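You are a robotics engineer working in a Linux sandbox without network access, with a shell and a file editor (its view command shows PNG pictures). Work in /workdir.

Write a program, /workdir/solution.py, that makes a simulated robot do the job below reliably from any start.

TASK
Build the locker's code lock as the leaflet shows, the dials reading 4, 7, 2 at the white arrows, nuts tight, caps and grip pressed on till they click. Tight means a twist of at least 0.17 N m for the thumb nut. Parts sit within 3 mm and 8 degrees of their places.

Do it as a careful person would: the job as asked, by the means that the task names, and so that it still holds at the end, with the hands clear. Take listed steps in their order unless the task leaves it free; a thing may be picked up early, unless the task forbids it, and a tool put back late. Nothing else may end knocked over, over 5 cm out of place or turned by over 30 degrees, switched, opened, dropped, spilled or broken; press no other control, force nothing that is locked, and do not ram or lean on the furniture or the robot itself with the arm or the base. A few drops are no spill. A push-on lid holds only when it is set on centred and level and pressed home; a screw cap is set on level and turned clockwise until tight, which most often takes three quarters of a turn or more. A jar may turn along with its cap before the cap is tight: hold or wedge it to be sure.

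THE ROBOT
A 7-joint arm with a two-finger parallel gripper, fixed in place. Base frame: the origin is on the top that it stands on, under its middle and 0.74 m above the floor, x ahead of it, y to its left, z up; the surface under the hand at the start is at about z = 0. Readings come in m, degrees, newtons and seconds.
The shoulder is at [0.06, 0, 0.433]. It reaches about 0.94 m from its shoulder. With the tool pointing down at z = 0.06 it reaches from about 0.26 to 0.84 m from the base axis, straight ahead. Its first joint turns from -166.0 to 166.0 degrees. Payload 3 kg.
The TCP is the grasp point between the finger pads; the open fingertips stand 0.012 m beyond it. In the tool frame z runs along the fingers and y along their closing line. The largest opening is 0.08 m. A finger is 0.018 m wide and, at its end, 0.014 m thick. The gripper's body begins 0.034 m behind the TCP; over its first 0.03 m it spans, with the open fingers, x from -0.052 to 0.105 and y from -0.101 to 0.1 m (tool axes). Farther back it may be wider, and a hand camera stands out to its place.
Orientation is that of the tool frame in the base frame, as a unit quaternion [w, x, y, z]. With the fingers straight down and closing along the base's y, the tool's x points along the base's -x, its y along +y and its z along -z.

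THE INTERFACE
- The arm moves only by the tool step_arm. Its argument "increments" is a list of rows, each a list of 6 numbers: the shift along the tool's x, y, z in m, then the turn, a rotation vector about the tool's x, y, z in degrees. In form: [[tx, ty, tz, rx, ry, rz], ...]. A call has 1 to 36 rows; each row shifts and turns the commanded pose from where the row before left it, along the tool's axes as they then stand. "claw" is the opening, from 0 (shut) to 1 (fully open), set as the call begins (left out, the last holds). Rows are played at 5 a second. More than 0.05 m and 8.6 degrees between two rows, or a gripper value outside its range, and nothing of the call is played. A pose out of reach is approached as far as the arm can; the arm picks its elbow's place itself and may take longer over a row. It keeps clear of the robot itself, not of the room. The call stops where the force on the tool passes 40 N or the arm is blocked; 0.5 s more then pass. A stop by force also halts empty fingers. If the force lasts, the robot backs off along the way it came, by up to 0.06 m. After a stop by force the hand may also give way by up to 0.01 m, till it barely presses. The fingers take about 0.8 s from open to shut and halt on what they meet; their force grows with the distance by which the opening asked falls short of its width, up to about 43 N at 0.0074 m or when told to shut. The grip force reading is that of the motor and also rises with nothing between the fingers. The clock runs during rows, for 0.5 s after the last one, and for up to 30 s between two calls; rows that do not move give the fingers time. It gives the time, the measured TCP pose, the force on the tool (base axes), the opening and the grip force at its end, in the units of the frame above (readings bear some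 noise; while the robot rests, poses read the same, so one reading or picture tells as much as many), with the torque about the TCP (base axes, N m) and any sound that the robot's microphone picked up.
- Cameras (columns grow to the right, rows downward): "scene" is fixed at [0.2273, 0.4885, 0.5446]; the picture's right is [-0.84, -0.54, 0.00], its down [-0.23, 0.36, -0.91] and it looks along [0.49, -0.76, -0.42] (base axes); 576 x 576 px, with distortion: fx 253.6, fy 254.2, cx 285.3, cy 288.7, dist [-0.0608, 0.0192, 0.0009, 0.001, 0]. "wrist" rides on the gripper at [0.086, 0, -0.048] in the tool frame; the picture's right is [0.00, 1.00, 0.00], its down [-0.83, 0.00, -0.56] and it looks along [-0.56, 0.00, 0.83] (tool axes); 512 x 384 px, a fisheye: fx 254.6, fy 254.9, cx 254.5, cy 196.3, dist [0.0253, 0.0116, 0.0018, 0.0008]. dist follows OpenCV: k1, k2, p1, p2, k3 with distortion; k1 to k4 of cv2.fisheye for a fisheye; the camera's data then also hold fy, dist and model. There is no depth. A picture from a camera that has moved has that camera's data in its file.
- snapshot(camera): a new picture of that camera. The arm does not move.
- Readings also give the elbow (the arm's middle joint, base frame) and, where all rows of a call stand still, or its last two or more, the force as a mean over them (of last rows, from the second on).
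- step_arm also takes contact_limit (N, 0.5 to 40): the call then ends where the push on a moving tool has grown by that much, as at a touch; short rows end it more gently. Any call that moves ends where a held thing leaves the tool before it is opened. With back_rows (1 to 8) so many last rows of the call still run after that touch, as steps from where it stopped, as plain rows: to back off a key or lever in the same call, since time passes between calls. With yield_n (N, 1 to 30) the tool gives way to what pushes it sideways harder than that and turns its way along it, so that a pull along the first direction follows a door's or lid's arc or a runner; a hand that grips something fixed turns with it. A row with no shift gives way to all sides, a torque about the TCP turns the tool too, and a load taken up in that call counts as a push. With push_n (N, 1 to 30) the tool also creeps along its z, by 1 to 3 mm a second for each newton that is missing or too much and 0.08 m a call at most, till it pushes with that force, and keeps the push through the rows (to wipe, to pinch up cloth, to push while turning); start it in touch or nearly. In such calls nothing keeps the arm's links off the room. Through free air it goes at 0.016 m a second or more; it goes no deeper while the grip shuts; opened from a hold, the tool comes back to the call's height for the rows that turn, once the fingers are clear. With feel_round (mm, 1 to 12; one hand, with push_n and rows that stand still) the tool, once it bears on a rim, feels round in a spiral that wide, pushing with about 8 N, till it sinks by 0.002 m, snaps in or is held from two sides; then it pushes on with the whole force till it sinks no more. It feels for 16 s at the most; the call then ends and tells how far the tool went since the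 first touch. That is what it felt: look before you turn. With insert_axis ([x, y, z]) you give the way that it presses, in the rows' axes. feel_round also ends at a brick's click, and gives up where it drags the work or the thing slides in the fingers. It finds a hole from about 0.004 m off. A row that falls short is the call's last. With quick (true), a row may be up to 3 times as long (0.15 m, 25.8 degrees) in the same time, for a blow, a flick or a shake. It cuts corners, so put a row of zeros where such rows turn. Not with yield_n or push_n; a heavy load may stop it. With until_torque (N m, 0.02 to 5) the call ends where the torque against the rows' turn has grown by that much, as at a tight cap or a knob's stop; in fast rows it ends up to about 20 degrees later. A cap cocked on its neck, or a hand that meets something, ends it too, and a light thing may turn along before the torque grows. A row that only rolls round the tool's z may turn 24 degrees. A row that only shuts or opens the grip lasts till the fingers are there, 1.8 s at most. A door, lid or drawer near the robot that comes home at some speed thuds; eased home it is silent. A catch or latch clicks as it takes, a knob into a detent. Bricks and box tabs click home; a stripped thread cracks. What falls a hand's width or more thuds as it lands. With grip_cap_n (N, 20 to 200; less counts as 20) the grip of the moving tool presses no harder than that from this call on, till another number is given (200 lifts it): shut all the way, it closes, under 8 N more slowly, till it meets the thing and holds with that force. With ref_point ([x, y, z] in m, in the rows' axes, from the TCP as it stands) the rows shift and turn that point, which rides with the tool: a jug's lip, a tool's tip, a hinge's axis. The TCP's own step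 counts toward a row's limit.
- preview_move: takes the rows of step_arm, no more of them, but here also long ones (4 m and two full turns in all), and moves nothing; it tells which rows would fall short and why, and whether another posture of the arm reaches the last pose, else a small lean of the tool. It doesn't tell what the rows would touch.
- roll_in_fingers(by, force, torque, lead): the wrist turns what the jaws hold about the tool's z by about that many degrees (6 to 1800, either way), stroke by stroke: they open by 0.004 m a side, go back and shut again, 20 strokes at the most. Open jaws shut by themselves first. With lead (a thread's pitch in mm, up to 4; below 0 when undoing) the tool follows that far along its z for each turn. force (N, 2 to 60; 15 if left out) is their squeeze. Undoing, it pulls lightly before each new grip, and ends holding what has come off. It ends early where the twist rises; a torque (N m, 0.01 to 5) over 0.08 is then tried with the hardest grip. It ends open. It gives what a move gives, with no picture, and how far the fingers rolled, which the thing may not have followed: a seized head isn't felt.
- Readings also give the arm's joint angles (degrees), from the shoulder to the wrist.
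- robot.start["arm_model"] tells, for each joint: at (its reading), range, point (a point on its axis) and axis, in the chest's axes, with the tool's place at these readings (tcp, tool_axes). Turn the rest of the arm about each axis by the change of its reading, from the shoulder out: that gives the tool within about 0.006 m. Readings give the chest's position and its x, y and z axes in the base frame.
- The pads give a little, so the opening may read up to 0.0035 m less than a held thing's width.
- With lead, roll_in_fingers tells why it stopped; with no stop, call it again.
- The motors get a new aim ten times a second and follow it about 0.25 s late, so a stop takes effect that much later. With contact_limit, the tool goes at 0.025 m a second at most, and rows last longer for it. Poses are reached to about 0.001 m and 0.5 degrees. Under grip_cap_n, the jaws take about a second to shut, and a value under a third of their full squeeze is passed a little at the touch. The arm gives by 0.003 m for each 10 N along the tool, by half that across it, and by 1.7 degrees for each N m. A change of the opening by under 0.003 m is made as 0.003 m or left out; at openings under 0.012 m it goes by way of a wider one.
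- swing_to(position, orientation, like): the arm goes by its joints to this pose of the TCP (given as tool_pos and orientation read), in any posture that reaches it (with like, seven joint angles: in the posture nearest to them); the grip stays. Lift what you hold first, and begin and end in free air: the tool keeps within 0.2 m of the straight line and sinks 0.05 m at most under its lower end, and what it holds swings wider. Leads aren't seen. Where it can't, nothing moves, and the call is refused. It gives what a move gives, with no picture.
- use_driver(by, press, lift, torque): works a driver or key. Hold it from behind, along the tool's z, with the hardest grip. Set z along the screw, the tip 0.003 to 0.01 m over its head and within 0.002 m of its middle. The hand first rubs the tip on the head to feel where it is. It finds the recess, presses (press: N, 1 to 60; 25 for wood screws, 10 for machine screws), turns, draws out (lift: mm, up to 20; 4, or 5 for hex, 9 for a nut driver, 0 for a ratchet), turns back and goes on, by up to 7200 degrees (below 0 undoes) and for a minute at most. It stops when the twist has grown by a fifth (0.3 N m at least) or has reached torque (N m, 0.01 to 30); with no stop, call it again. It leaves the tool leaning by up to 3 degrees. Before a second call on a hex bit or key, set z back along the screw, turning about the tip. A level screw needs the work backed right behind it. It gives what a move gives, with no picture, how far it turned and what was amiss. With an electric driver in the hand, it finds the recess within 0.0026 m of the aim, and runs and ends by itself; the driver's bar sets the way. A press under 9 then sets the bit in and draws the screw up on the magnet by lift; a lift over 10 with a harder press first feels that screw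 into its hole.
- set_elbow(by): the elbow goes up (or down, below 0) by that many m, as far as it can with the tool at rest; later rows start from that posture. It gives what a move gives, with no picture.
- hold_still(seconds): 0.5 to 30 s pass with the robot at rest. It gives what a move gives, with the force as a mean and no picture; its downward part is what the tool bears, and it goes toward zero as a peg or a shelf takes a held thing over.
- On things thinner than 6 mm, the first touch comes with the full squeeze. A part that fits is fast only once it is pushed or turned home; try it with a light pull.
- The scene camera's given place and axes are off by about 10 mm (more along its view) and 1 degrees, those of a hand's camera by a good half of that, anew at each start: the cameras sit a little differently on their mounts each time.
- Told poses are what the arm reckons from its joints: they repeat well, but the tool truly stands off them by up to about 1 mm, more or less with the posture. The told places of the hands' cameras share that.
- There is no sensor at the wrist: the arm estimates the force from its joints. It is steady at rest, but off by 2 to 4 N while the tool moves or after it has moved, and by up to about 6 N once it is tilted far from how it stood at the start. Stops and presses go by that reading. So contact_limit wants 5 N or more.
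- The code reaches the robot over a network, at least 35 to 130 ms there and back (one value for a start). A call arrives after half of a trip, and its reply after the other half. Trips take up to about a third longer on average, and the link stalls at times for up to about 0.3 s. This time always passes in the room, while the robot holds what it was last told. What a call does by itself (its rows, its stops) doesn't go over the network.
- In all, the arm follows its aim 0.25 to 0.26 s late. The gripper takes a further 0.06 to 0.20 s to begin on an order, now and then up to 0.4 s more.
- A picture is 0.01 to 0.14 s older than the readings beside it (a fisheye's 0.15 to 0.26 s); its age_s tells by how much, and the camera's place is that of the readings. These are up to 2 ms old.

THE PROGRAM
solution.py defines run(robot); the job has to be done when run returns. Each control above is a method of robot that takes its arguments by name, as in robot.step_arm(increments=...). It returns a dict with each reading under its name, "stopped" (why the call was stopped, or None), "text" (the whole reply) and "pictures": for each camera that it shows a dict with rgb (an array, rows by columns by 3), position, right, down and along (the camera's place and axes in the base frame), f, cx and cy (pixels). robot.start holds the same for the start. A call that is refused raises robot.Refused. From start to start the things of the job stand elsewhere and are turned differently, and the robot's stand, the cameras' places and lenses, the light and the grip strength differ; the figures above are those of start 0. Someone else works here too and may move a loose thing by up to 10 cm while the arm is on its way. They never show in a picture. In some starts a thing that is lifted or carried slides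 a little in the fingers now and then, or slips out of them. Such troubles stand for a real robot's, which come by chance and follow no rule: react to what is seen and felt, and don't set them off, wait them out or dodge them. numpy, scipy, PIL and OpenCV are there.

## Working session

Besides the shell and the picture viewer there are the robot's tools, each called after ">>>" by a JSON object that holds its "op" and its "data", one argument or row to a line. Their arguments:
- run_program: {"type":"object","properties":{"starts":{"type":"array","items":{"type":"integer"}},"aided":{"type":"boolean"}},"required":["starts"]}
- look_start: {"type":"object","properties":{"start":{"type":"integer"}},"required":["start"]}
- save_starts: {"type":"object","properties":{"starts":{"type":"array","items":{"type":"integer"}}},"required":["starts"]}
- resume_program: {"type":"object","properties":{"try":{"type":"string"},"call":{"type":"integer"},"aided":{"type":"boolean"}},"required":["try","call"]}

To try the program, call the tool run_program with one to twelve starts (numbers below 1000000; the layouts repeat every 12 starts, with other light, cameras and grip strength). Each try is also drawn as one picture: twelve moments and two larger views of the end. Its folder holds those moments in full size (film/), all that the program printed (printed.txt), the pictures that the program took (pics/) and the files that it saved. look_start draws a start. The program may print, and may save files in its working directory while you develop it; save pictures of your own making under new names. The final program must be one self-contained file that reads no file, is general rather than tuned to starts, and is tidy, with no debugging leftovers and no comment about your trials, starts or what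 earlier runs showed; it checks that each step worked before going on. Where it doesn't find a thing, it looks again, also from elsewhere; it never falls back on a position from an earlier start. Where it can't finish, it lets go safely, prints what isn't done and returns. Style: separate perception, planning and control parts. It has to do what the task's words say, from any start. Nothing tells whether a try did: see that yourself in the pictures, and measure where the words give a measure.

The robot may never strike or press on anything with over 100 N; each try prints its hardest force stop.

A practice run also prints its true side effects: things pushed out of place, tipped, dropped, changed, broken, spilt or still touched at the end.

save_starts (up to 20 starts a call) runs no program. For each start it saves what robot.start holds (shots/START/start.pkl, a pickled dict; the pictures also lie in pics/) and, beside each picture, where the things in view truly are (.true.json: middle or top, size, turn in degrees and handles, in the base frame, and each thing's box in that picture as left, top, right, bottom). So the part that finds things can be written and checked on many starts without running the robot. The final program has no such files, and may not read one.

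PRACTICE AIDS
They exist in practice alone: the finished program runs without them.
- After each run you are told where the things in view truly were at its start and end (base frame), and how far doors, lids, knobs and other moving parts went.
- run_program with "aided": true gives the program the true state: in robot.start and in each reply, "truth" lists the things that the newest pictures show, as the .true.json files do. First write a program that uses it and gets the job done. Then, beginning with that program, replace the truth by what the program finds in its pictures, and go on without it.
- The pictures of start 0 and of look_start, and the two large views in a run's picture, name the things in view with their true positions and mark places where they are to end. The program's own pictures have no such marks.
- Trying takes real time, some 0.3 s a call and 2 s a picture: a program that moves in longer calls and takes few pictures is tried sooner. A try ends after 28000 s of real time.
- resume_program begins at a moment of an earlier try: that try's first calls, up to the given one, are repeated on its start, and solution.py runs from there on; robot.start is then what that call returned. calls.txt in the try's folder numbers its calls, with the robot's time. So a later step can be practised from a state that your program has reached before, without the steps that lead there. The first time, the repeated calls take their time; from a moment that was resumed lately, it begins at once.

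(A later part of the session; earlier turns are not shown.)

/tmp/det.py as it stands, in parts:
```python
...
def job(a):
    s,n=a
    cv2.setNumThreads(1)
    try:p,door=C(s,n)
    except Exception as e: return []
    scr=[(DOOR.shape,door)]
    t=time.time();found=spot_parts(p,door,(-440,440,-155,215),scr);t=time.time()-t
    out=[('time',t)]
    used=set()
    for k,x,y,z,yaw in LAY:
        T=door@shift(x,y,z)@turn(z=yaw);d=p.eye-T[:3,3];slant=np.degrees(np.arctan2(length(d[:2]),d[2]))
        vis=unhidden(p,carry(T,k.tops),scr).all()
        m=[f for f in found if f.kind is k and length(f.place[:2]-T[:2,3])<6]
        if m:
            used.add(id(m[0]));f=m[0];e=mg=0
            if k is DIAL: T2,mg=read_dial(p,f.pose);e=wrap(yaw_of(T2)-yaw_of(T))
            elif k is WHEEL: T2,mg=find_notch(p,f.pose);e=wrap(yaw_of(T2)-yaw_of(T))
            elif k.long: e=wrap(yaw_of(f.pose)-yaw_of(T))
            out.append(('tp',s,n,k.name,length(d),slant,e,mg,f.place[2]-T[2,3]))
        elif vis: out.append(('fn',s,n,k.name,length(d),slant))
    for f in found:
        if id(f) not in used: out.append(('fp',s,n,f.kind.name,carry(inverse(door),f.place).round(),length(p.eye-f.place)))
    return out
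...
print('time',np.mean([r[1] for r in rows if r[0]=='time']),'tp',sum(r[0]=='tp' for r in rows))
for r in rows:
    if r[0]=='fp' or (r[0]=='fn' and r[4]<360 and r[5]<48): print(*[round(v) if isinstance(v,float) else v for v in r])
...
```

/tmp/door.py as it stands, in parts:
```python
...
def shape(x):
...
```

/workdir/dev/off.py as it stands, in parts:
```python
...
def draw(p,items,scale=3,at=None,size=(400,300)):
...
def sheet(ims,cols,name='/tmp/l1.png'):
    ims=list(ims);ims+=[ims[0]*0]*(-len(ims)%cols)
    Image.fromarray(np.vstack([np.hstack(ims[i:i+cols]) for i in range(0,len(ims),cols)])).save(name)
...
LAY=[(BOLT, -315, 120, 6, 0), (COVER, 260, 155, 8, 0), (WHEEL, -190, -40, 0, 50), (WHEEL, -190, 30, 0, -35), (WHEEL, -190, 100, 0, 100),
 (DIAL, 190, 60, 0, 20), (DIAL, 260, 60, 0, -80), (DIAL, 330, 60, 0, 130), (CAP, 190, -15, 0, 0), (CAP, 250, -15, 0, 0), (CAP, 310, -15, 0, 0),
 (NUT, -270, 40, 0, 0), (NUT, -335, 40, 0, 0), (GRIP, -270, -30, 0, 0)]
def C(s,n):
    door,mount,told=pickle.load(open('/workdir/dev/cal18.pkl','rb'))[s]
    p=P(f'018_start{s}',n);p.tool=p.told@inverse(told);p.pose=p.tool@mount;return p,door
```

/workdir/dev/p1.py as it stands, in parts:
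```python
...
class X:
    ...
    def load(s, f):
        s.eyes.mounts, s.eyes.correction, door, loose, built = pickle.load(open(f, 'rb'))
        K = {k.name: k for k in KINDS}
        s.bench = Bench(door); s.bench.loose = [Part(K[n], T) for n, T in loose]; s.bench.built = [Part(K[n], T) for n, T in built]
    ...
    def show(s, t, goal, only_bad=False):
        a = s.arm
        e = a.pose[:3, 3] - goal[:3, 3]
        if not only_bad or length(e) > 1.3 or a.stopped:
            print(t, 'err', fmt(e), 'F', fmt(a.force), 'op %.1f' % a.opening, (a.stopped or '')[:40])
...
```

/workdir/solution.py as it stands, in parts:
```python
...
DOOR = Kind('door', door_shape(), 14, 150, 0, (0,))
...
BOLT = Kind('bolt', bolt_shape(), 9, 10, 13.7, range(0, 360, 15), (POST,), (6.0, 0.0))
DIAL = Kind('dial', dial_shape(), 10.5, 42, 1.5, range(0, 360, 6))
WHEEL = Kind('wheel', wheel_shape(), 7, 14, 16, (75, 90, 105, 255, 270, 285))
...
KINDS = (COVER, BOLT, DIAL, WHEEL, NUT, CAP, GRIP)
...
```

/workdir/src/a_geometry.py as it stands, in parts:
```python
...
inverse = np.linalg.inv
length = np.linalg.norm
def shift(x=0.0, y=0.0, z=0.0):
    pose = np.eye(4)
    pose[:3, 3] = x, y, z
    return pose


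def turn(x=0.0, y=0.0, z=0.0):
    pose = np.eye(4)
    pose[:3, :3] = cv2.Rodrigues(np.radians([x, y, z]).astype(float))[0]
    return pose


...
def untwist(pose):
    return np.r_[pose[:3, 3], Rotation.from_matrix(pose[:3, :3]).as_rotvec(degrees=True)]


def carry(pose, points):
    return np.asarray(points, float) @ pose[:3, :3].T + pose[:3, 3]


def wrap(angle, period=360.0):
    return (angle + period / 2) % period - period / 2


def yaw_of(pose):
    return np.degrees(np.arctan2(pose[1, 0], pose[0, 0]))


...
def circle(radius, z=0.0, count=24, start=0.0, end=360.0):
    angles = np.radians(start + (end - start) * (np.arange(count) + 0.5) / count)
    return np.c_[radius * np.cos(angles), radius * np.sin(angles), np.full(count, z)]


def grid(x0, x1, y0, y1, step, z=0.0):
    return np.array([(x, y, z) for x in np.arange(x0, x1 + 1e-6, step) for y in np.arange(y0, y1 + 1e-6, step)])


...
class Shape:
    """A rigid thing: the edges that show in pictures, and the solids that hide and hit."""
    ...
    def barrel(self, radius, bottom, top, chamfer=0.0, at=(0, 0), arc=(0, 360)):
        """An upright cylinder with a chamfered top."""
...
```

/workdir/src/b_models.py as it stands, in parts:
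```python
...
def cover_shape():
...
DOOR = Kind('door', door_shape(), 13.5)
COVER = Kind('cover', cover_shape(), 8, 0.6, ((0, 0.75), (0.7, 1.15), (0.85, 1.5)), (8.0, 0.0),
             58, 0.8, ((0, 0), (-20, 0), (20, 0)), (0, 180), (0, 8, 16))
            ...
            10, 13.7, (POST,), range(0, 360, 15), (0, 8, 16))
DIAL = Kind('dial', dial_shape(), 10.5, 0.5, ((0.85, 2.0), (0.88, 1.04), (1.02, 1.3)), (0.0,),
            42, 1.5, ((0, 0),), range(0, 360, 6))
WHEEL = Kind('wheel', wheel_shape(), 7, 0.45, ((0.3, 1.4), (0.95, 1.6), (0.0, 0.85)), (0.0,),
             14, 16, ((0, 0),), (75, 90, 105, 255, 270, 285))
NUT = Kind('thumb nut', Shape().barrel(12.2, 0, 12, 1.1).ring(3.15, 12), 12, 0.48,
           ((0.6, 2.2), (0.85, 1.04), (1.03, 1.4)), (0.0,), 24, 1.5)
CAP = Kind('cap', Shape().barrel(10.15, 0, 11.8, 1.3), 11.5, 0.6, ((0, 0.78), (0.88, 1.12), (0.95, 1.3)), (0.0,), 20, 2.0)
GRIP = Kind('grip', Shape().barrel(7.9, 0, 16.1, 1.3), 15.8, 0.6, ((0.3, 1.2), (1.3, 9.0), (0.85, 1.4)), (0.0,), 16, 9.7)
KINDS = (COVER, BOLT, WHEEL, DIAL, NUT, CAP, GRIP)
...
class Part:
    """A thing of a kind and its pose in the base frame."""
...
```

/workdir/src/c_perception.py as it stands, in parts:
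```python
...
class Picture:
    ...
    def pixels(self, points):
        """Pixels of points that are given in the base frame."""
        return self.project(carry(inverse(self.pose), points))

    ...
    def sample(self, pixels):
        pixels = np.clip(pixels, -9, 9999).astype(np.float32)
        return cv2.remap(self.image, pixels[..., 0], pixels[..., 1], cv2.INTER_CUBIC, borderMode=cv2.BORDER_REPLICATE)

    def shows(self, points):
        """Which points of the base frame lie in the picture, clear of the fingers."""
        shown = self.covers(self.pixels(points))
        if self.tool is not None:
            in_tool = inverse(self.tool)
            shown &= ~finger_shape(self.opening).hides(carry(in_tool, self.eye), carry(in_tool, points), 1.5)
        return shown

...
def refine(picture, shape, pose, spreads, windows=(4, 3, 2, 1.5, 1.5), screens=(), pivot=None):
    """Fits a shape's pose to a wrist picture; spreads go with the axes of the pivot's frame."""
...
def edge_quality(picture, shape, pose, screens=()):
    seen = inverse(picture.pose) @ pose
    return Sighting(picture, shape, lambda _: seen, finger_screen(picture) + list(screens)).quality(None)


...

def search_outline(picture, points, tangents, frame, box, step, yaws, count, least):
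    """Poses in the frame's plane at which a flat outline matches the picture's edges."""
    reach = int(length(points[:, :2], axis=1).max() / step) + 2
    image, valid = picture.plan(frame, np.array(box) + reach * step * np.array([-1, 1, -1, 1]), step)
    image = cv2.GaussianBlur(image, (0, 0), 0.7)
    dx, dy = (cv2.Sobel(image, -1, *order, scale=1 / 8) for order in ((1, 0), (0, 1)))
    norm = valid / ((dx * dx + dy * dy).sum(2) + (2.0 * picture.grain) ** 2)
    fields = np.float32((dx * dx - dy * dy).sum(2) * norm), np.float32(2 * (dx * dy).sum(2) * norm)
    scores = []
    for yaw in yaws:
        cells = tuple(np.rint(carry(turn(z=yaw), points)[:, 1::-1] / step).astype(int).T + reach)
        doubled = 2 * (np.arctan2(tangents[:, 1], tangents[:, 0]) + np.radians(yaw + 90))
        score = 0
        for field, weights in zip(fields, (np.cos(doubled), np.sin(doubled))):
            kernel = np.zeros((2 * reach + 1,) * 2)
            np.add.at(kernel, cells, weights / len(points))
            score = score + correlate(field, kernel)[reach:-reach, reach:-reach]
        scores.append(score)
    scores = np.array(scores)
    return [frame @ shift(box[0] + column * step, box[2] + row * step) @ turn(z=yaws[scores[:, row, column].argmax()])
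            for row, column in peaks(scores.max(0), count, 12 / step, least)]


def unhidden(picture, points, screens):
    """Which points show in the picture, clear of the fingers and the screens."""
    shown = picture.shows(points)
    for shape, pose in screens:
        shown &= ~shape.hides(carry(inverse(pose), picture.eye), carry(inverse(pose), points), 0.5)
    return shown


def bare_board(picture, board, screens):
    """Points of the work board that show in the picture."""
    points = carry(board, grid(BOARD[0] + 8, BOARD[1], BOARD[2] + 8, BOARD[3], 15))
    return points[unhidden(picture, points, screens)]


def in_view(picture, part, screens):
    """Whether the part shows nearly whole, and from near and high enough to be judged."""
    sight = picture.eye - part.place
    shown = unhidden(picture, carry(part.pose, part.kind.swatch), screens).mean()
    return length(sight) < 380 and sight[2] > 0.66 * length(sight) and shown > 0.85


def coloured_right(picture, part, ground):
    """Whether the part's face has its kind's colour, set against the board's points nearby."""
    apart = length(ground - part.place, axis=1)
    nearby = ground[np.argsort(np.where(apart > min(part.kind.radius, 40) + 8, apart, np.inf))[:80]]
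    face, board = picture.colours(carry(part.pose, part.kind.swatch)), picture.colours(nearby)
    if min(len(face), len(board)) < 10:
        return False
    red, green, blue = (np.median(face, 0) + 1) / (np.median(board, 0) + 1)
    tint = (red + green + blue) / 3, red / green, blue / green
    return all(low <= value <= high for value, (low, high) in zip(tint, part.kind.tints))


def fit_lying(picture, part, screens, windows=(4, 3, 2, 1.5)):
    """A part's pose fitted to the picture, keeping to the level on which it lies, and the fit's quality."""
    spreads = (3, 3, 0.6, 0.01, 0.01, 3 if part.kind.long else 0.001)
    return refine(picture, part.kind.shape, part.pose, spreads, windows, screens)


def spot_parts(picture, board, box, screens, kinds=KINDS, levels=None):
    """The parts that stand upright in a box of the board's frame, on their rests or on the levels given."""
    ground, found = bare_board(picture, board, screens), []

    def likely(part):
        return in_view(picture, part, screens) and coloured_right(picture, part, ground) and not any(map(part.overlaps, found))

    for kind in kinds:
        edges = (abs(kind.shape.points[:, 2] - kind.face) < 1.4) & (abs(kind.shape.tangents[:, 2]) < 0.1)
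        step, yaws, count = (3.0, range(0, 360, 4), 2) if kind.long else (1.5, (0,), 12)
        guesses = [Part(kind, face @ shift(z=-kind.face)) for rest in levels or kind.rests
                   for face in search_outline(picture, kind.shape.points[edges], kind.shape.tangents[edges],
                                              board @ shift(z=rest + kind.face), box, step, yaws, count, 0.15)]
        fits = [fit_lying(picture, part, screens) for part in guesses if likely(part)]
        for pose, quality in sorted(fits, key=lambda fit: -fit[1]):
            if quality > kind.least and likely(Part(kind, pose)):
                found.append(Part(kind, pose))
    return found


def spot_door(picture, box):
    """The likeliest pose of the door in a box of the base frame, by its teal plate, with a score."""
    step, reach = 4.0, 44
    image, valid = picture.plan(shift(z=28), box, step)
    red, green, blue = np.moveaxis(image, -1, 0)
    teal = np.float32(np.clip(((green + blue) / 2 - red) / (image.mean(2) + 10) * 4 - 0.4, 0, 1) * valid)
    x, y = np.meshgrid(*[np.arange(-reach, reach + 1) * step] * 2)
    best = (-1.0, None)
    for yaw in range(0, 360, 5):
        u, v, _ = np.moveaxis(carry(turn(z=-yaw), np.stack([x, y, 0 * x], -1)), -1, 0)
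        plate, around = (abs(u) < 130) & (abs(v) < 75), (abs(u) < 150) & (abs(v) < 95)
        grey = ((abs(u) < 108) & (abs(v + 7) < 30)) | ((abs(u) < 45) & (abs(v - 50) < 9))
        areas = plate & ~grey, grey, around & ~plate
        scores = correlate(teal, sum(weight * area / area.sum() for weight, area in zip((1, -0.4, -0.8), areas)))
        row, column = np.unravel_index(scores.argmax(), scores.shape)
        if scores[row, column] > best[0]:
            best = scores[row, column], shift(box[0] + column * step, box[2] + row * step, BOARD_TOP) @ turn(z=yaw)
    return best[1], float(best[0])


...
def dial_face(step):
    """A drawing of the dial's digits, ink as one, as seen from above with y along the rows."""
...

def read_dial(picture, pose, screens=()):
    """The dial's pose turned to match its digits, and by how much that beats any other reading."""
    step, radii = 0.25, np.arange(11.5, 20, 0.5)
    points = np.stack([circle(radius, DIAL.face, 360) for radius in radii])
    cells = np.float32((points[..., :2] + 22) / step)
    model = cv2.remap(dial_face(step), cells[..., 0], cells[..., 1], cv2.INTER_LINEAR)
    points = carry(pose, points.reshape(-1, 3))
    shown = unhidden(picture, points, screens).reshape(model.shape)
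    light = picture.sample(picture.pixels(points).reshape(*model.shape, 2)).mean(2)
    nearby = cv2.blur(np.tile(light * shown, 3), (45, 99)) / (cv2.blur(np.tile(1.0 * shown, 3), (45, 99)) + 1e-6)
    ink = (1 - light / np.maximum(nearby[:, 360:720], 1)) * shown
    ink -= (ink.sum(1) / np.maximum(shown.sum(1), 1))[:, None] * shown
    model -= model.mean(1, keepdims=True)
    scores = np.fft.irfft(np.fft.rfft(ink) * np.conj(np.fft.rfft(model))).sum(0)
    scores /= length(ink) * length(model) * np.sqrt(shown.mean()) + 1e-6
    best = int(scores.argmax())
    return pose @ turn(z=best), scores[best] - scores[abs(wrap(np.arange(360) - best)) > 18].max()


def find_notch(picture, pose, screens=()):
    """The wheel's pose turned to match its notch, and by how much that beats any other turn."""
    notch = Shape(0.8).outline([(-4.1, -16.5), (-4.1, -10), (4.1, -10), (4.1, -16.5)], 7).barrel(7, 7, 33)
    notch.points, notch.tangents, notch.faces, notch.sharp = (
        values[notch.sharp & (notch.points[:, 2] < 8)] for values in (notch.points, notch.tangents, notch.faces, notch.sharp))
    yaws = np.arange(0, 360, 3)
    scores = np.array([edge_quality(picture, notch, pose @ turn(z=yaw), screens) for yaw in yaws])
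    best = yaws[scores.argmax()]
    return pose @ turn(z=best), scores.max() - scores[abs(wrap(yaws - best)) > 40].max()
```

View /tmp/l1.png

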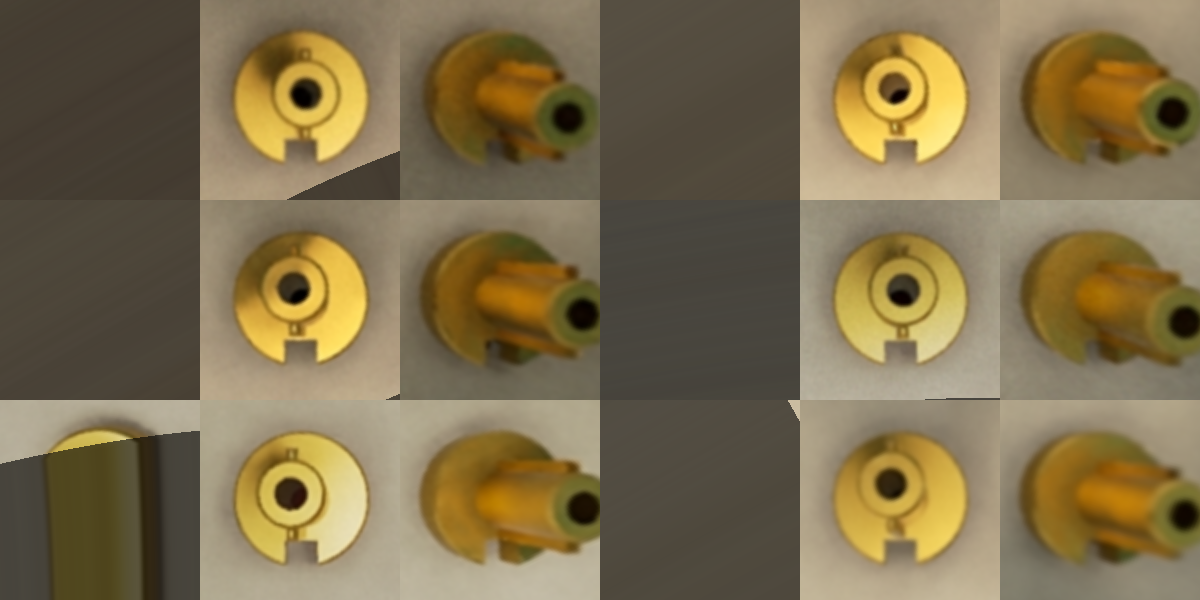

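```bash
cd /workdir && python3 - <<'E'
s=open('src/c_perception.py').read()
old=s[s.index("def read_dial"):]
new='''def best_turn(seen, shown, model):
    """The turn that lays rings of a model on the rings seen, and by how much it beats any other."""
    seen = (seen - ((seen * shown).sum(1) / np.maximum(shown.sum(1), 1))[:, None]) * shown
    model = model - model.mean(1, keepdims=True)
    scores = np.fft.irfft(np.fft.rfft(seen) * np.conj(np.fft.rfft(model))).sum(0)
    scores /= length(seen) * length(model) * np.sqrt(shown.mean()) + 1e-6
    best = int(scores.argmax())
    return best, scores[best] - scores[abs(wrap(np.arange(360) - best)) > 25].max()


def face_rings(picture, part, radii, screens):
    """Rings of points on a part's face, a degree apart, their colours, and which of them show."""
    rings = np.stack([circle(radius, part.kind.face, 360) for radius in radii])
    points = carry(part.pose, rings)
    shown = unhidden(picture, points.reshape(-1, 3), screens).reshape(rings.shape[:2])
    return rings, picture.sample(picture.pixels(points)), shown


def read_dial(picture, part, screens):
    """The dial's pose turned to match its digits, and whether that reading is sure."""
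    step = 0.25
    rings, colours, shown = face_rings(picture, part, np.arange(11.5, 20, 0.5), screens)
    cells = np.float32((rings + 22) / step)
    model = cv2.remap(dial_face(step), cells[..., 0], cells[..., 1], cv2.INTER_LINEAR)
    light = colours.mean(2)
    nearby = cv2.blur(np.tile(light * shown, 3), (45, 99)) / (cv2.blur(np.tile(1.0 * shown, 3), (45, 99)) + 1e-6)
    yaw, margin = best_turn(1 - light / np.maximum(nearby[:, 360:720], 1), shown, model)
    return part.pose @ turn(z=yaw), margin


def find_notch(picture, part, screens):
    """The wheel's pose turned to match its notch, and whether that is sure."""
    hub = Shape().barrel(8, 8, WHEEL.height), part.pose
    rings, colours, shown = face_rings(picture, part, np.arange(11.5, 15.6, 0.5), [hub, *screens])
    model = 1.0 * ((abs(rings[..., 0]) < 4.1) & (rings[..., 1] < 0))
    yaw, margin = best_turn(colours[..., 2] / (colours[..., 1] + 1), shown, model)
    return part.pose @ turn(z=yaw), margin


'''
s=s.replace(old,new)
open('src/c_perception.py','w').write(s)
s=open('/tmp/det.py').read()
s=s.replace("read_dial(p,f.pose)","read_dial(p,f,[])").replace("find_notch(p,f.pose)","find_notch(p,f,[])")
s=s.replace("vis=unhidden(p,carry(T,k.tops),scr).all()","vis=in_view(p,Part(k,T),scr)")
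s=s[:s.index("for r in rows:")]+'''
bad=[r for r in rows if r[0] in('fp','fn')];print(len(bad))
for r in bad[:25]: print(*[round(v) if isinstance(v,float) else v for v in r])
for k in ('dial','wheel'):
    R=np.array([r[4:8] for r in rows if r[0]=='tp' and r[3]==k])
    for name,sel in (('near top',(R[:,0]<220)&(R[:,1]<15)),('near mid',(R[:,0]<220)&(R[:,1]>=15)&(R[:,1]<30)),('near low',(R[:,0]<220)&(R[:,1]>=30)),('far top',(R[:,0]>=220)&(R[:,1]<20)),('far',(R[:,0]>=220)&(R[:,1]>=20))):
        ok=abs(R[:,2])<8
        if (sel&ok).any():print(k,name,(sel&ok).sum(),(sel&~ok).sum(),'margin ok',np.percentile(R[sel&ok,3],[0,10,50]),'bad',np.sort(R[sel&~ok,3])[-4:],'sd',R[sel&ok,2].std().round(1),R[sel&ok,2].mean().round(1))
'''
open('/tmp/det.py','w').write(s)
E
time python3 /tmp/det.py
```

```text
time 3.995271989277431 tp 349
50
fn 12 survey1 dial 378 49
fn 12 survey1 cap 377 49
fp 12 survey1 cap [260.  58.  -0.] 378
fn 12 near2 wheel 155 27
fn 13 survey0 grip 270 20
fn 13 survey2 cap 287 24
fn 13 survey2 cap 271 15
fp 13 survey2 thumb nut [250. -10.   0.] 270
fp 13 survey2 thumb nut [190. -12.   0.] 286
fn 13 near0 cap 160 27
fp 13 near0 thumb nut [326.  45.   0.] 144
fp 13 near0 thumb nut [251. -14.  -0.] 159
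fn 13 near1 dial 152 22
fn 13 near1 dial 163 30
fn 13 near1 dial 199 45
fn 13 near2 wheel 165 31
fn 14 near2 bolt 217 48
fn 15 survey2 cap 282 24
fn 15 survey2 cap 266 15
fp 15 survey2 thumb nut [249. -11.   0.] 266
fp 15 survey2 thumb nut [190. -11.   0.] 281
fp 15 near0 thumb nut [326.  45.  -0.] 140
fn 15 near1 dial 150 24
fn 15 near1 dial 161 32
fp 16 near1 thumb nut [245.  67.   0.] 144
dial near mid 22 0 margin ok [0.1  0.12 0.15] bad [] sd 0.0 0.0
dial near low 16 1 margin ok [0.   0.01 0.1 ] bad [0.] sd 0.5 -0.6
dial far top 21 0 margin ok [0.11 0.13 0.17] bad [] sd 0.0 0.0
dial far 28 0 margin ok [0.   0.06 0.1 ] bad [] sd 0.3 -0.1
wheel near top 10 1 margin ok [0.24 0.33 0.49] bad [0.] sd 3.0 0.9
wheel near low 3 34 margin ok [0.14 0.16 0.25] bad [0.73 0.74 0.75 0.82] sd 2.9 3.0
wheel far 1 39 margin ok [0.09 0.09 0.09] bad [0.51 0.55 0.71 0.72] sd 0.0 2.0
real	2m56.233s
user	5m34.440s
sys	0m5.450s
```

```bash
cd /workdir && cat > /tmp/a.py <<'E'
exec(open('/workdir/dev/off.py').read())
rows=pickle.load(open('/tmp/rows.pkl','rb'))
print([(r[1],r[2],round(r[5]),round(r[6]),round(r[7],2)) for r in rows if r[0]=='tp' and r[3]=='wheel'][:14])
def tint(picture, part, ground):
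    apart = length(ground - part.place, axis=1)
    nearby = ground[np.argsort(np.where(apart > min(part.kind.radius, 40) + 8, apart, np.inf))[:80]]
    face, board = picture.colours(carry(part.pose, part.kind.swatch)), picture.colours(nearby)
    red, green, blue = (np.median(face, 0) + 1) / (np.median(board, 0) + 1)
    return (red + green + blue) / 3, red / green, blue / green
D={k.name:[] for k in KINDS}
for s in range(12,24):
  for n in ('survey0','survey1','survey2','near0','near1','near2','near3'):
    try:p,door=C(s,n)
    except: continue
    scr=[(DOOR.shape,door)];g=bare_board(p,door,scr)
    for k,x,y,z,yaw in LAY:
        part=Part(k,door@shift(x,y,z)@turn(z=yaw))
        if in_view(p,part,scr):
            part.pose,q=fit_lying(p,part,scr);D[k.name].append((*tint(p,part,g),q))
for k,v in D.items():print(k,len(v),np.percentile(v,[0,3,50,97,100],axis=0).T.round(2).tolist())
sheet([C(13,'near1')[0].data['rgb'],C(13,'near2')[0].data['rgb']],2)
E
python3 /tmp/a.py
```

```text
[(12, 'survey0', 32, 56, np.float64(0.15)), (12, 'survey0', 27, -13, np.float64(0.44)), (12, 'survey0', 27, 70, np.float64(0.25)), (12, 'near2', 3, 2, np.float64(0.49)), (12, 'near3', 45, -54, np.float64(0.06)), (12, 'near3', 39, 43, np.float64(0.05)), (12, 'near3', 41, 145, np.float64(0.12)), (13, 'survey0', 33, -96, np.float64(0.17)), (13, 'survey0', 30, -12, np.float64(0.3)), (13, 'survey0', 32, -67, np.float64(0.01)), (13, 'near2', 6, -3, np.float64(0.34)), (13, 'near3', 47, -53, np.float64(0.11)), (13, 'near3', 41, 41, np.float64(0.16)), (13, 'near3', 42, 114, np.float64(0.15))]
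cover 22 [[0.43, 0.45, 0.53, 0.64, 0.66], [0.88, 0.88, 0.93, 0.97, 0.98], [1.05, 1.08, 1.15, 1.24, 1.25], [0.77, 0.78, 0.91, 0.96, 0.97]]
bolt 12 [[0.71, 0.72, 0.87, 0.95, 0.96], [0.69, 0.69, 0.75, 0.85, 0.88], [1.17, 1.17, 1.22, 1.24, 1.24], [0.75, 0.76, 0.81, 0.88, 0.89]]
wheel 95 [[0.39, 0.47, 0.61, 1.06, 1.16], [1.04, 1.08, 1.21, 1.33, 1.37], [0.21, 0.25, 0.4, 0.54, 0.75], [0.63, 0.68, 0.8, 0.87, 0.87]]
dial 97 [[0.81, 0.95, 1.06, 1.24, 1.29], [0.92, 0.93, 0.97, 0.99, 1.0], [1.04, 1.05, 1.08, 1.11, 1.13], [0.69, 0.73, 0.81, 0.9, 0.91]]
thumb nut 61 [[0.83, 0.84, 1.22, 1.62, 1.76], [0.87, 0.89, 0.95, 0.99, 0.99], [1.11, 1.11, 1.15, 1.21, 1.23], [0.48, 0.52, 0.69, 0.94, 0.94]]
cap 68 [[0.35, 0.43, 0.59, 0.71, 0.75], [0.95, 0.95, 1.0, 1.01, 1.01], [1.05, 1.07, 1.1, 1.15, 1.16], [0.83, 0.87, 0.97, 0.99, 0.99]]
grip 23 [[0.45, 0.48, 0.83, 0.93, 0.93], [1.3, 1.31, 1.64, 2.55, 2.57], [1.03, 1.03, 1.07, 1.11, 1.11], [0.89, 0.89, 0.96, 0.99, 0.99]]
```

View /tmp/l1.png

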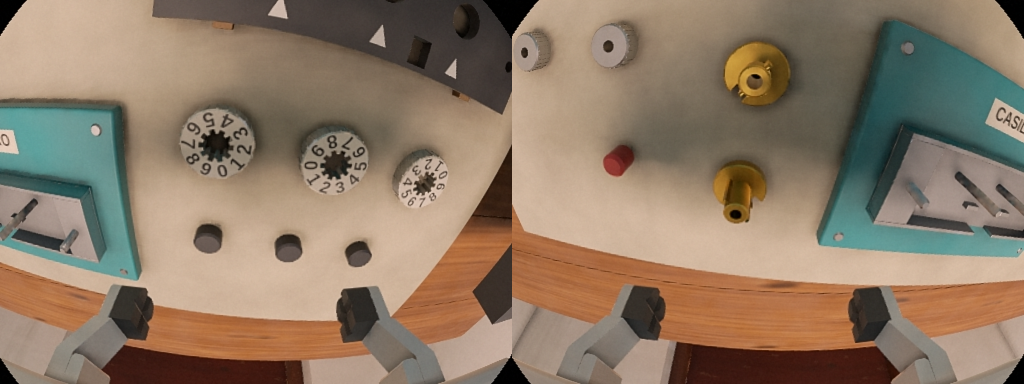

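```bash
cd /workdir && cat > /tmp/a.py <<'E'
exec(open('/workdir/dev/off.py').read())
for s,n,kind in ((13,'near1',DIAL),(12,'near2',WHEEL),(14,'near2',BOLT)):
    p,door=C(s,n);scr=[(DOOR.shape,door)];g=bare_board(p,door,scr)
    edges = (abs(kind.shape.points[:, 2] - kind.face) < 1.4) & (abs(kind.shape.tangents[:, 2]) < 0.1)
    print(p.grain,edges.sum())
    for f in search_outline(p,kind.shape.points[edges], kind.shape.tangents[edges],door@shift(z=kind.face+kind.rests[0]),(-440,440,-155,215),1.5,(0,),12,0.1):
        part=Part(kind,f@shift(z=-kind.face))
        if in_view(p,part,scr):
            T,q=fit_lying(p,part,scr)
            print(carry(inverse(door),part.place),coloured_right(p,part,g),carry(inverse(door),T[:3,3]),round(q,2))
E
python3 /tmp/a.py
```

```text
1.1281497478485107 180
[190.   59.5   0. ] False [190.14  59.79  -0.42] 0.66
[253.   68.5   0. ] False [252.85  68.57   0.65] 0.39
[319.  67.   0.] False [320.61  66.45  -0.09] 0.48
[175.   59.5   0. ] False [175.94  59.28   0.17] 0.42
[199.   -9.5   0. ] False [199.23  -9.57  -0.04] 0.24
[163.   14.5   0. ] True [164.42  14.42   0.19] 0.16
[187.   71.5   0. ] False [187.17  70.95  -0.16] 0.43
1.6964831352233887 136
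[-189.5   31.     0. ] True [-190.13   30.4    -0.82] 0.56
[-270.5   41.5    0. ] False [-270.83   42.83   -0.11] 0.24
[-192.5  106.     0. ] True [-192.74  105.14    0.17] 0.32
[-330.5   41.5    0. ] False [-332.11   41.36   -0.01] 0.25
[-320.  112.    0.] False [-319.27  112.78    0.3 ] 0.44
[-194.   94.    0.] True [-193.8    94.95    0.11] 0.33
[-260.  136.    0.] False [-260.16  135.4    -0.14] 0.29
[-189.5  119.5    0. ] True [-189.68  119.35    0.05] 0.23
[-155.    14.5    0. ] False [-154.88   14.85   -0.1 ] 0.13
1.2715153694152832 231
[-314.  121.    6.] True [-314.88  121.23    6.46] 0.89
[-60.5  58.    6. ] False [-57.87  59.89   6.2 ] 0.35
[-35.  58.   6.] False [-33.55  57.71   6.04] 0.26
```

```bash
cd /workdir && python3 - <<'E'
s=open('src/c_perception.py').read()
old=s[s.index("def spot_parts"):s.index("def spot_door")]
new='''def guess_long(picture, kind, level, box):
    """Poses on a level at which the outline of a long part's face matches the picture."""
    edges = (abs(kind.shape.points[:, 2] - kind.face) < 1) & (abs(kind.shape.tangents[:, 2]) < 0.1)
    faces = search_outline(picture, kind.shape.points[edges], kind.shape.tangents[edges],
                           level @ shift(z=kind.face), box, 3.0, range(0, 360, 4), 2)
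    return [face @ shift(z=-kind.face) for face in faces]


def guess_small(picture, kind, level, box):
    """Poses on a level at which a small part matches the picture, sought tile by tile as it looks there."""
    plane = level @ shift(z=kind.face)
    tile = 0.3 * carry(inverse(plane), picture.eye)[2]
    poses = []
    for middle in grid(box[0] + tile / 2, box[1] + tile / 2, box[2] + tile / 2, box[3] + tile / 2, tile):
        eye = carry(inverse(plane), picture.eye) - middle
        if length(eye[:2]) < 1.3 * eye[2] and picture.shows(carry(plane, middle + circle(tile / 2, 0, 4))).any():
            points, tangents = kind.shape.edges(eye + (0, 0, kind.face))
            starts, ends = (eye + (ray - eye) * (eye[2] / (eye[2] - ray[:, 2:]))
                            for ray in (points - (0, 0, kind.face), points + 0.1 * tangents - (0, 0, kind.face)))
            poses += search_outline(picture, starts, ends - starts, plane @ shift(*middle),
                                    tile * np.array([-0.5, 0.5, -0.5, 0.5]), 1.2, (0,), 3)
    return [pose @ shift(z=-kind.face) for pose in poses]


def spot_parts(picture, board, box, screens, kinds=KINDS, levels=None):
    """The parts that stand upright in a box of the board's frame, on their rests or on the levels given."""
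    ground, found = bare_board(picture, board, screens), []

    def likely(part):
        return in_view(picture, part, screens) and coloured_right(picture, part, ground) and not any(map(part.overlaps, found))

    for group in ((COVER, BOLT, WHEEL, DIAL), (NUT, CAP, GRIP)):
        guesses = [Part(kind, pose) for kind in group if kind in kinds for rest in levels or kind.rests
                   for pose in (guess_long if kind.long else guess_small)(picture, kind, board @ shift(z=rest), box)]
        fits = [(part.kind, *fit_lying(picture, part, screens)) for part in guesses if likely(part)]
        for kind, pose, quality in sorted(fits, key=lambda fit: -fit[2]):
            if quality > kind.least and likely(Part(kind, pose)):
                found.append(Part(kind, pose))
    return found


'''
s=s.replace(old,new)
s=s.replace("def search_outline(picture, points, tangents, frame, box, step, yaws, count, least):","def search_outline(picture, points, tangents, frame, box, step, yaws, count):").replace("count, 12 / step, least)]","count, 10 / step, 0.15)]")
open('src/c_perception.py','w').write(s)
s=open('src/b_models.py').read()
s=s.replace("10.5, 0.5, ((0.85, 2.0), (0.88, 1.04), (1.02, 1.3))","10.5, 0.58, ((0.7, 2.0), (0.86, 1.06), (1.0, 1.3))")
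s=s.replace("7, 0.45, ((0.3, 1.4)","7, 0.52, ((0.25, 1.5)")
s=s.replace("12, 0.48,\n           ((0.6, 2.2), (0.85, 1.04), (1.03, 1.4))","12, 0.45,\n           ((0.72, 2.4), (0.8, 1.04), (1.05, 1.4))")
s=s.replace("11.5, 0.6, ((0, 0.78), (0.88, 1.12), (0.95, 1.3))","11.5, 0.7, ((0, 0.85), (0.88, 1.12), (0.98, 1.3))")
s=s.replace("15.8, 0.6, ((0.3, 1.2), (1.3, 9.0), (0.85, 1.4))","15.8, 0.7, ((0.3, 1.3), (1.15, 9.0), (0.92, 1.4))")
open('src/b_models.py','w').write(s)
E
time python3 /tmp/det.py | head -32
```

```text
time 5.144046630178179 tp 366
47
fn 12 survey1 dial 378 49
fn 12 survey1 cap 377 49
fn 12 near0 dial 177 38
fp 12 near0 thumb nut [200.  64.   0.] 173
fn 12 near2 wheel 155 27
fn 12 near3 wheel 198 45
fp 13 near0 thumb nut [318.  52.  -0.] 144
fp 14 survey0 thumb nut [-314.  101.   -0.] 265
fp 14 survey0 thumb nut [-270.  139.    0.] 278
fp 14 survey1 wheel [-181.  -36.   -0.] 313
fp 14 near1 thumb nut [204.  66.  -0.] 153
fn 14 near2 bolt 217 48
fp 15 near0 thumb nut [326.  45.  -0.] 140
fp 16 near1 thumb nut [261.  72.   0.] 149
fp 16 near1 thumb nut [194.  75.  -0.] 136
fn 16 near2 thumb nut 199 47
fp 16 near2 thumb nut [-260.  138.   -0.] 194
fp 17 survey0 thumb nut [-314.  112.    0.] 256
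fn 17 near0 cap 142 12
fn 17 near1 dial 197 45
fp 17 near1 thumb nut [333.  51.  -0.] 201
fp 17 near1 thumb nut [321.  72.  -0.] 189
fp 17 near2 thumb nut [-317.  102.    0.] 206
fn 17 near3 wheel 201 46
fp 18 survey0 thumb nut [-314.  101.   -0.] 236
dial near mid 27 0 margin ok [0.1  0.12 0.16] bad [] sd 0.0 0.0
dial near low 15 2 margin ok [0.01 0.01 0.11] bad [0.01 0.01] sd 0.5 -0.5
dial far top 21 0 margin ok [0.12 0.13 0.17] bad [] sd 0.0 0.0
dial far 27 0 margin ok [0.01 0.06 0.11] bad [] sd 0.3 -0.1
wheel near top 11 1 margin ok [0.24 0.34 0.49] bad [0.09] sd 2.6 0.9
real	3m47.210s
user	7m11.018s
sys	0m1.700s
```

```bash
cd /workdir && cat > /tmp/a.py <<'E'
exec(open('/workdir/dev/off.py').read())
rows=pickle.load(open('/tmp/rows.pkl','rb'))
print([(r[1],r[2],r[3],round(r[4]),round(r[5])) for r in rows if r[0]=='fn' and r[5]<42])
print([(r[1],r[2],r[3],r[4][:2]) for r in rows if r[0]=='fp' and r[3]!='thumb nut'])
def feats(p,T):
    f=p.colours(carry(T,np.vstack([circle(r,12,20) for r in (5.5,7.5,9.5)]))).mean(1);h=p.colours(carry(T,circle(1.2,12,8))).mean(1)
    a,b,c=np.percentile(f,[15,50,85]);return (c-a)/b,h.mean()/b,edge_quality(p,NUT.shape,T)
tp=[];fp=[]
for r in rows:
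    if r[0]=='fp' and r[3]=='thumb nut':
        p,door=C(r[1],r[2]);T,q=fit_lying(p,Part(NUT,door@shift(*r[4])),[]);fp.append(feats(p,T))
for s in range(12,24):
  for n in ('survey0','survey1','near2','near3'):
    p,door=C(s,n)
    for k,x,y,z,yaw in LAY[11:13]:
        part=Part(k,door@shift(x,y,z))
        if in_view(p,part,[]): T,q=fit_lying(p,part,[]);tp.append(feats(p,T))
print(np.percentile(tp,[0,5,50,95,100],axis=0).T);print(np.array(fp).T)
for s,n,kind in ((17,'near0',CAP),(12,'near2',WHEEL),(12,'near0',DIAL)):
    p,door=C(s,n);scr=[(DOOR.shape,door)];g=bare_board(p,door,scr)
    for T in guess_small(p,kind,door,(-440,440,-155,215)):
        part=Part(kind,T)
        if in_view(p,part,scr) and coloured_right(p,part,g):
            T,q=fit_lying(p,part,scr)
            print(kind.name,carry(inverse(door),part.place),carry(inverse(door),T[:3,3]),round(q,2))
E
python3 /tmp/a.py
```

```text
[(12, 'near0', 'dial', 177, 38), (12, 'near2', 'wheel', 155, 27), (17, 'near0', 'cap', 142, 12), (19, 'survey0', 'bolt', 265, 22), (21, 'near0', 'dial', 150, 25), (22, 'near2', 'wheel', 166, 32), (22, 'near3', 'wheel', 181, 38)]
[(14, 'survey1', 'wheel', array([-181.,  -36.])), (19, 'survey1', 'cover', array([210., 154.])), (21, 'near0', 'cover', array([310., 154.]))]
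[[0.02 0.02 0.08 0.22 0.6 ]
 [0.11 0.13 0.26 0.37 0.42]
 [0.48 0.52 0.69 0.93 0.94]]
[[0.59 0.51 0.39 0.21 0.46 0.51 0.67 0.68 0.16 0.06 0.79 0.53 0.23 0.49 0.82 0.68 0.27 0.66 0.33 0.43 0.42 0.9  0.53 0.5  0.63 0.41 0.33 0.57 0.89]
 [1.1  0.75 1.11 0.68 1.24 0.76 0.92 0.83 0.85 1.01 0.98 1.21 1.08 1.08 0.98 1.2  0.92 0.75 1.1  1.03 1.07 0.86 0.82 0.92 0.92 1.07 0.75 0.76 0.99]
 [0.55 0.46 0.58 0.51 0.53 0.52 0.58 0.47 0.54 0.52 0.63 0.55 0.46 0.52 0.55 0.61 0.54 0.65 0.54 0.51 0.56 0.58 0.49 0.59 0.54 0.53 0.48 0.56 0.5 ]]
cap [209.72 139.38   0.  ] [212.58 139.12  -0.11] 0.3
cap [219.2  147.78   0.  ] [216.87 148.65   0.08] 0.22
cap [228.8  148.98   0.  ] [226.9  149.12   0.07] 0.2
cap [280.28 150.18   0.  ] [280.22 149.34  -0.02] 0.35
cap [265.88 147.78   0.  ] [267.73 149.17   0.05] 0.44
cap [280.28 153.66   0.  ] [280.38 153.    -0.05] 0.27
cap [311.37 -13.75   0.  ] [311.28 -13.92  -0.09] 0.46
cap [306.57  -5.35   0.  ] [306.78  -5.88   0.13] 0.27
cap [287.37 146.58   0.  ] [288.18 149.24   0.11] 0.31
cap [301.77 147.78   0.  ] [300.49 149.02  -0.01] 0.33
cap [287.37 151.26   0.  ] [288.13 149.54  -0.05] 0.31
cap [350.85  74.69   0.  ] [351.11  73.76   0.03] 0.27
cap [328.05 147.78   0.  ] [327.6  148.73   0.08] 0.22
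wheel [-270.89  116.67    0.  ] [-271.24  116.52    0.02] 0.29
wheel [-189.93   30.91    0.  ] [-190.22   30.32   -0.73] 0.56
wheel [-192.33   40.51    0.  ] [-192.14   40.33    0.09] 0.28
wheel [-192.33   98.67    0.  ] [-192.52   98.41   -0.28] 0.46
wheel [-191.13  109.47    0.  ] [-191.75  108.33   -0.1 ] 0.3
wheel [-186.33   90.27    0.  ] [-186.26   91.01    0.06] 0.34
dial [193.45  62.9    0.  ] [193.84  63.2   -0.1 ] 0.41
dial [203.05  60.5    0.  ] [203.31  60.31   0.14] 0.37
dial [195.85  53.3    0.  ] [195.93  52.33   0.09] 0.4
dial [251.19  53.3    0.  ] [250.52  53.12  -0.04] 0.32
dial [229.59 149.58   0.  ] [228.01 149.79   0.12] 0.19
dial [240.39 143.58   0.  ] [238.77 143.79  -0.03] 0.21
dial [258.53  60.5    0.  ] [259.86  60.17  -0.08] 0.7
dial [266.93  55.7    0.  ] [266.84  55.75   0.08] 0.35
dial [292.13  94.24   0.  ] [292.79  94.28  -0.05] 0.12
dial [270.53 149.58   0.  ] [269.56 150.33  -0.07] 0.25
dial [258.53 149.58   0.  ] [257.58 150.36  -0.02] 0.21
dial [281.33 149.58   0.  ] [280.64 149.41  -0.05] 0.21
dial [258.53 154.52   0.  ] [258.56 156.38   0.04] 0.18
dial [330.67  60.5    0.  ] [330.44  60.23  -0.12] 0.65
dial [321.07  61.7    0.  ] [321.26  61.58  -0.01] 0.3
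dial [294.67  94.24   0.  ] [293.72  93.54   0.13] 0.14
dial [330.81  60.5    0.  ] [330.45  60.24  -0.14] 0.66
dial [330.81  49.7    0.  ] [330.75  49.34  -0.09] 0.3
dial [390.95 112.24   0.  ] [389.49 111.89   0.01] 0.11
```

```bash
cd /workdir && python3 - <<'E'
s=open('src/c_perception.py').read()
old=s[s.index("def coloured_right"):s.index("def guess_long")]
new='''def coloured_right(picture, part, ground):
    """Whether the part's face has its kind's colour, set against the board's points nearby."""
    apart = length(ground - part.place, axis=1)
    nearby = ground[np.argsort(np.where(apart > min(part.kind.radius, 40) + 8, apart, np.inf))[:80]]
    face, board = picture.colours(carry(part.pose, part.kind.swatch)), picture.colours(nearby)
    if min(len(face), len(board)) < 10:
        return False
    red, green, blue = (np.median(face, 0) + 1) / (np.median(board, 0) + 1)
    tint = (red + green + blue) / 3, red / green, blue / green
    return all(low <= value <= high for value, (low, high) in zip(tint, part.kind.tints))


def shows_bore(picture, part):
    """Whether the middle of the part's face is much darker than the rest."""
    bore, face = (picture.sample(picture.pixels(carry(part.pose, circle(radius, part.kind.face)))[None])
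                  for radius in (1.2, 7.5))
    return bore.mean() < 0.6 * np.median(face)


def fit_part(picture, part, screens, spreads=(3, 3, 0.6, 0.01, 0.01), turning=False):
    """A part's pose fitted to the picture and the fit's quality; a doubtful fit is begun again nearby."""
    spreads = (*spreads, 3 if turning or part.kind.long else 0.001)
    scale = picture.data['f'] / length(picture.eye - part.place)
    windows = (1.5 + 2.5 * scale, 1.5 + 1.5 * scale, 1.5 + 0.7 * scale, 1.5, 1.5)
    pose, quality = refine(picture, part.kind.shape, part.pose, spreads, windows, screens)
    if 0.36 < quality < part.kind.least + 0.12:
        fits = [refine(picture, part.kind.shape, shift(*offset) @ pose, spreads, windows[2:], screens)
                for offset in circle(2.2, 0, 5)]
        return max((pose, quality), *fits, key=lambda fit: fit[1])
    return pose, quality


'''
s=s.replace(old,new)
old=s[s.index("def spot_parts"):s.index("def spot_door")]
new='''def spot_parts(picture, board, box, screens, known=(), kinds=KINDS, levels=None):
    """The parts that stand upright in a box of the board's frame, on their rests or on the levels given."""
    ground, found = bare_board(picture, board, screens), []

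    def likely(part):
        return (in_view(picture, part, screens) and coloured_right(picture, part, ground)
                and not any(map(part.overlaps, found)))

    for group in ((COVER, BOLT, WHEEL, DIAL), (NUT, CAP, GRIP)):
        guesses = [part for part in known if part.kind in group]
        guesses += [Part(kind, pose) for kind in group if kind in kinds for rest in levels or kind.rests
                    for pose in (guess_long if kind.long else guess_small)(picture, kind, board @ shift(z=rest), box)]
        fits = [(part.kind, *fit_part(picture, part, screens)) for part in guesses if likely(part)]
        for kind, pose, quality in sorted(fits, key=lambda fit: -fit[2]):
            part = Part(kind, pose)
            if quality > kind.least and likely(part) and (kind is not NUT or shows_bore(picture, part)):
                found.append(part)
    return found


'''
s=s.replace(old,new).replace("box, 3.0, range(0, 360, 4), 2)","box, 3.0, range(0, 360, 4), 4)")
s=s.rstrip('\n')+'''


def orient(picture, part, screens):
    """The pose of a wheel or dial that is seen from above, with its turn, or None if that isn't sure."""
    read, least = (read_dial, 0.06) if part.kind is DIAL else (find_notch, 0.2)
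    for _ in range(2):
        pose, margin = read(picture, part, screens)
        part = Part(part.kind, fit_part(picture, Part(part.kind, pose), screens, turning=part.kind is WHEEL)[0])
    return part.pose if margin > least else None


'''
s=s.replace("and whether that reading is sure.","and by how much that beats any other reading.").replace("and whether that is sure.","and by how much that beats any other turn.")
open('src/c_perception.py','w').write(s)
s=open('src/b_models.py').read()
s=s.replace("cover_shape(), 8, 0.6,","cover_shape(), 8, 0.7,")
open('src/b_models.py','w').write(s)
E
cat > /tmp/a.py <<'E'
exec(open('/workdir/dev/off.py').read())
ims=[]
for s in range(12,24):
    p,door=C(s,'near2');scr=[(DOOR.shape,door)]
    for k,x,y,z,yaw in LAY[3:4]:
        T=door@shift(x,y,z)@turn(z=yaw)
        part=Part(k,T@shift(1,-1)@turn(z=77));part.pose,q=fit_part(p,part,scr)
        if not in_view(p,part,scr): continue
        d=p.eye-T[:3,3]
        T1,m=find_notch(p,part,[]);T2=orient(p,part,scr)
        if T2 is None: print(s,'none',m);continue
        print(s,'slant %.0f'%np.degrees(np.arctan2(length(d[:2]),d[2])),'q0 %.2f'%q,'m %.2f'%m,round(wrap(yaw_of(T1)-yaw_of(T)),1),untwist(inverse(T)@T2)[[0,1,2,5]],'q %.2f'%edge_quality(p,k.shape,T2))
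        ims.append(draw(p,[(k.shape,T2)],4,carry(T2,(0,0,7)),(280,280)))
sheet(ims[:8],4)
E
python3 /tmp/a.py
```

```text
12 slant 3 q0 0.56 m 0.47 1.0 [-0.02 -0.42 -1.49  0.47] q 0.67
13 slant 6 q0 0.68 m 0.34 -3.0 [ 0.39 -0.26 -1.64 -0.53] q 0.77
14 slant 5 q0 0.75 m 0.46 2.0 [-0.02  0.11  1.53  0.06] q 0.90
15 slant 8 q0 0.64 m 0.35 -5.0 [ 0.47 -0.64 -1.82 -1.61] q 0.72
16 slant 5 q0 0.68 m 0.72 1.0 [-0.29 -0.08  0.1   0.52] q 0.76
17 slant 5 q0 0.64 m 0.47 -1.0 [-0.71  0.09 -2.04  2.09] q 0.75
18 slant 4 q0 0.77 m 0.23 2.0 [-0.06 -0.13  1.39  0.31] q 0.92
19 none 0.005446170710521336
20 slant 5 q0 0.53 m 0.56 1.0 [-0.5  -0.23 -3.16  0.06] q 0.77
21 slant 5 q0 0.72 m 0.73 -0.0 [-0.14 -0.48  1.33 -0.18] q 0.90
22 slant 8 q0 0.62 m 0.79 1.0 [ 0.37 -0.23  0.28 -0.24] q 0.78
23 slant 6 q0 0.77 m 0.68 2.0 [-0.03 -0.28  1.05 -0.06] q 0.85
```

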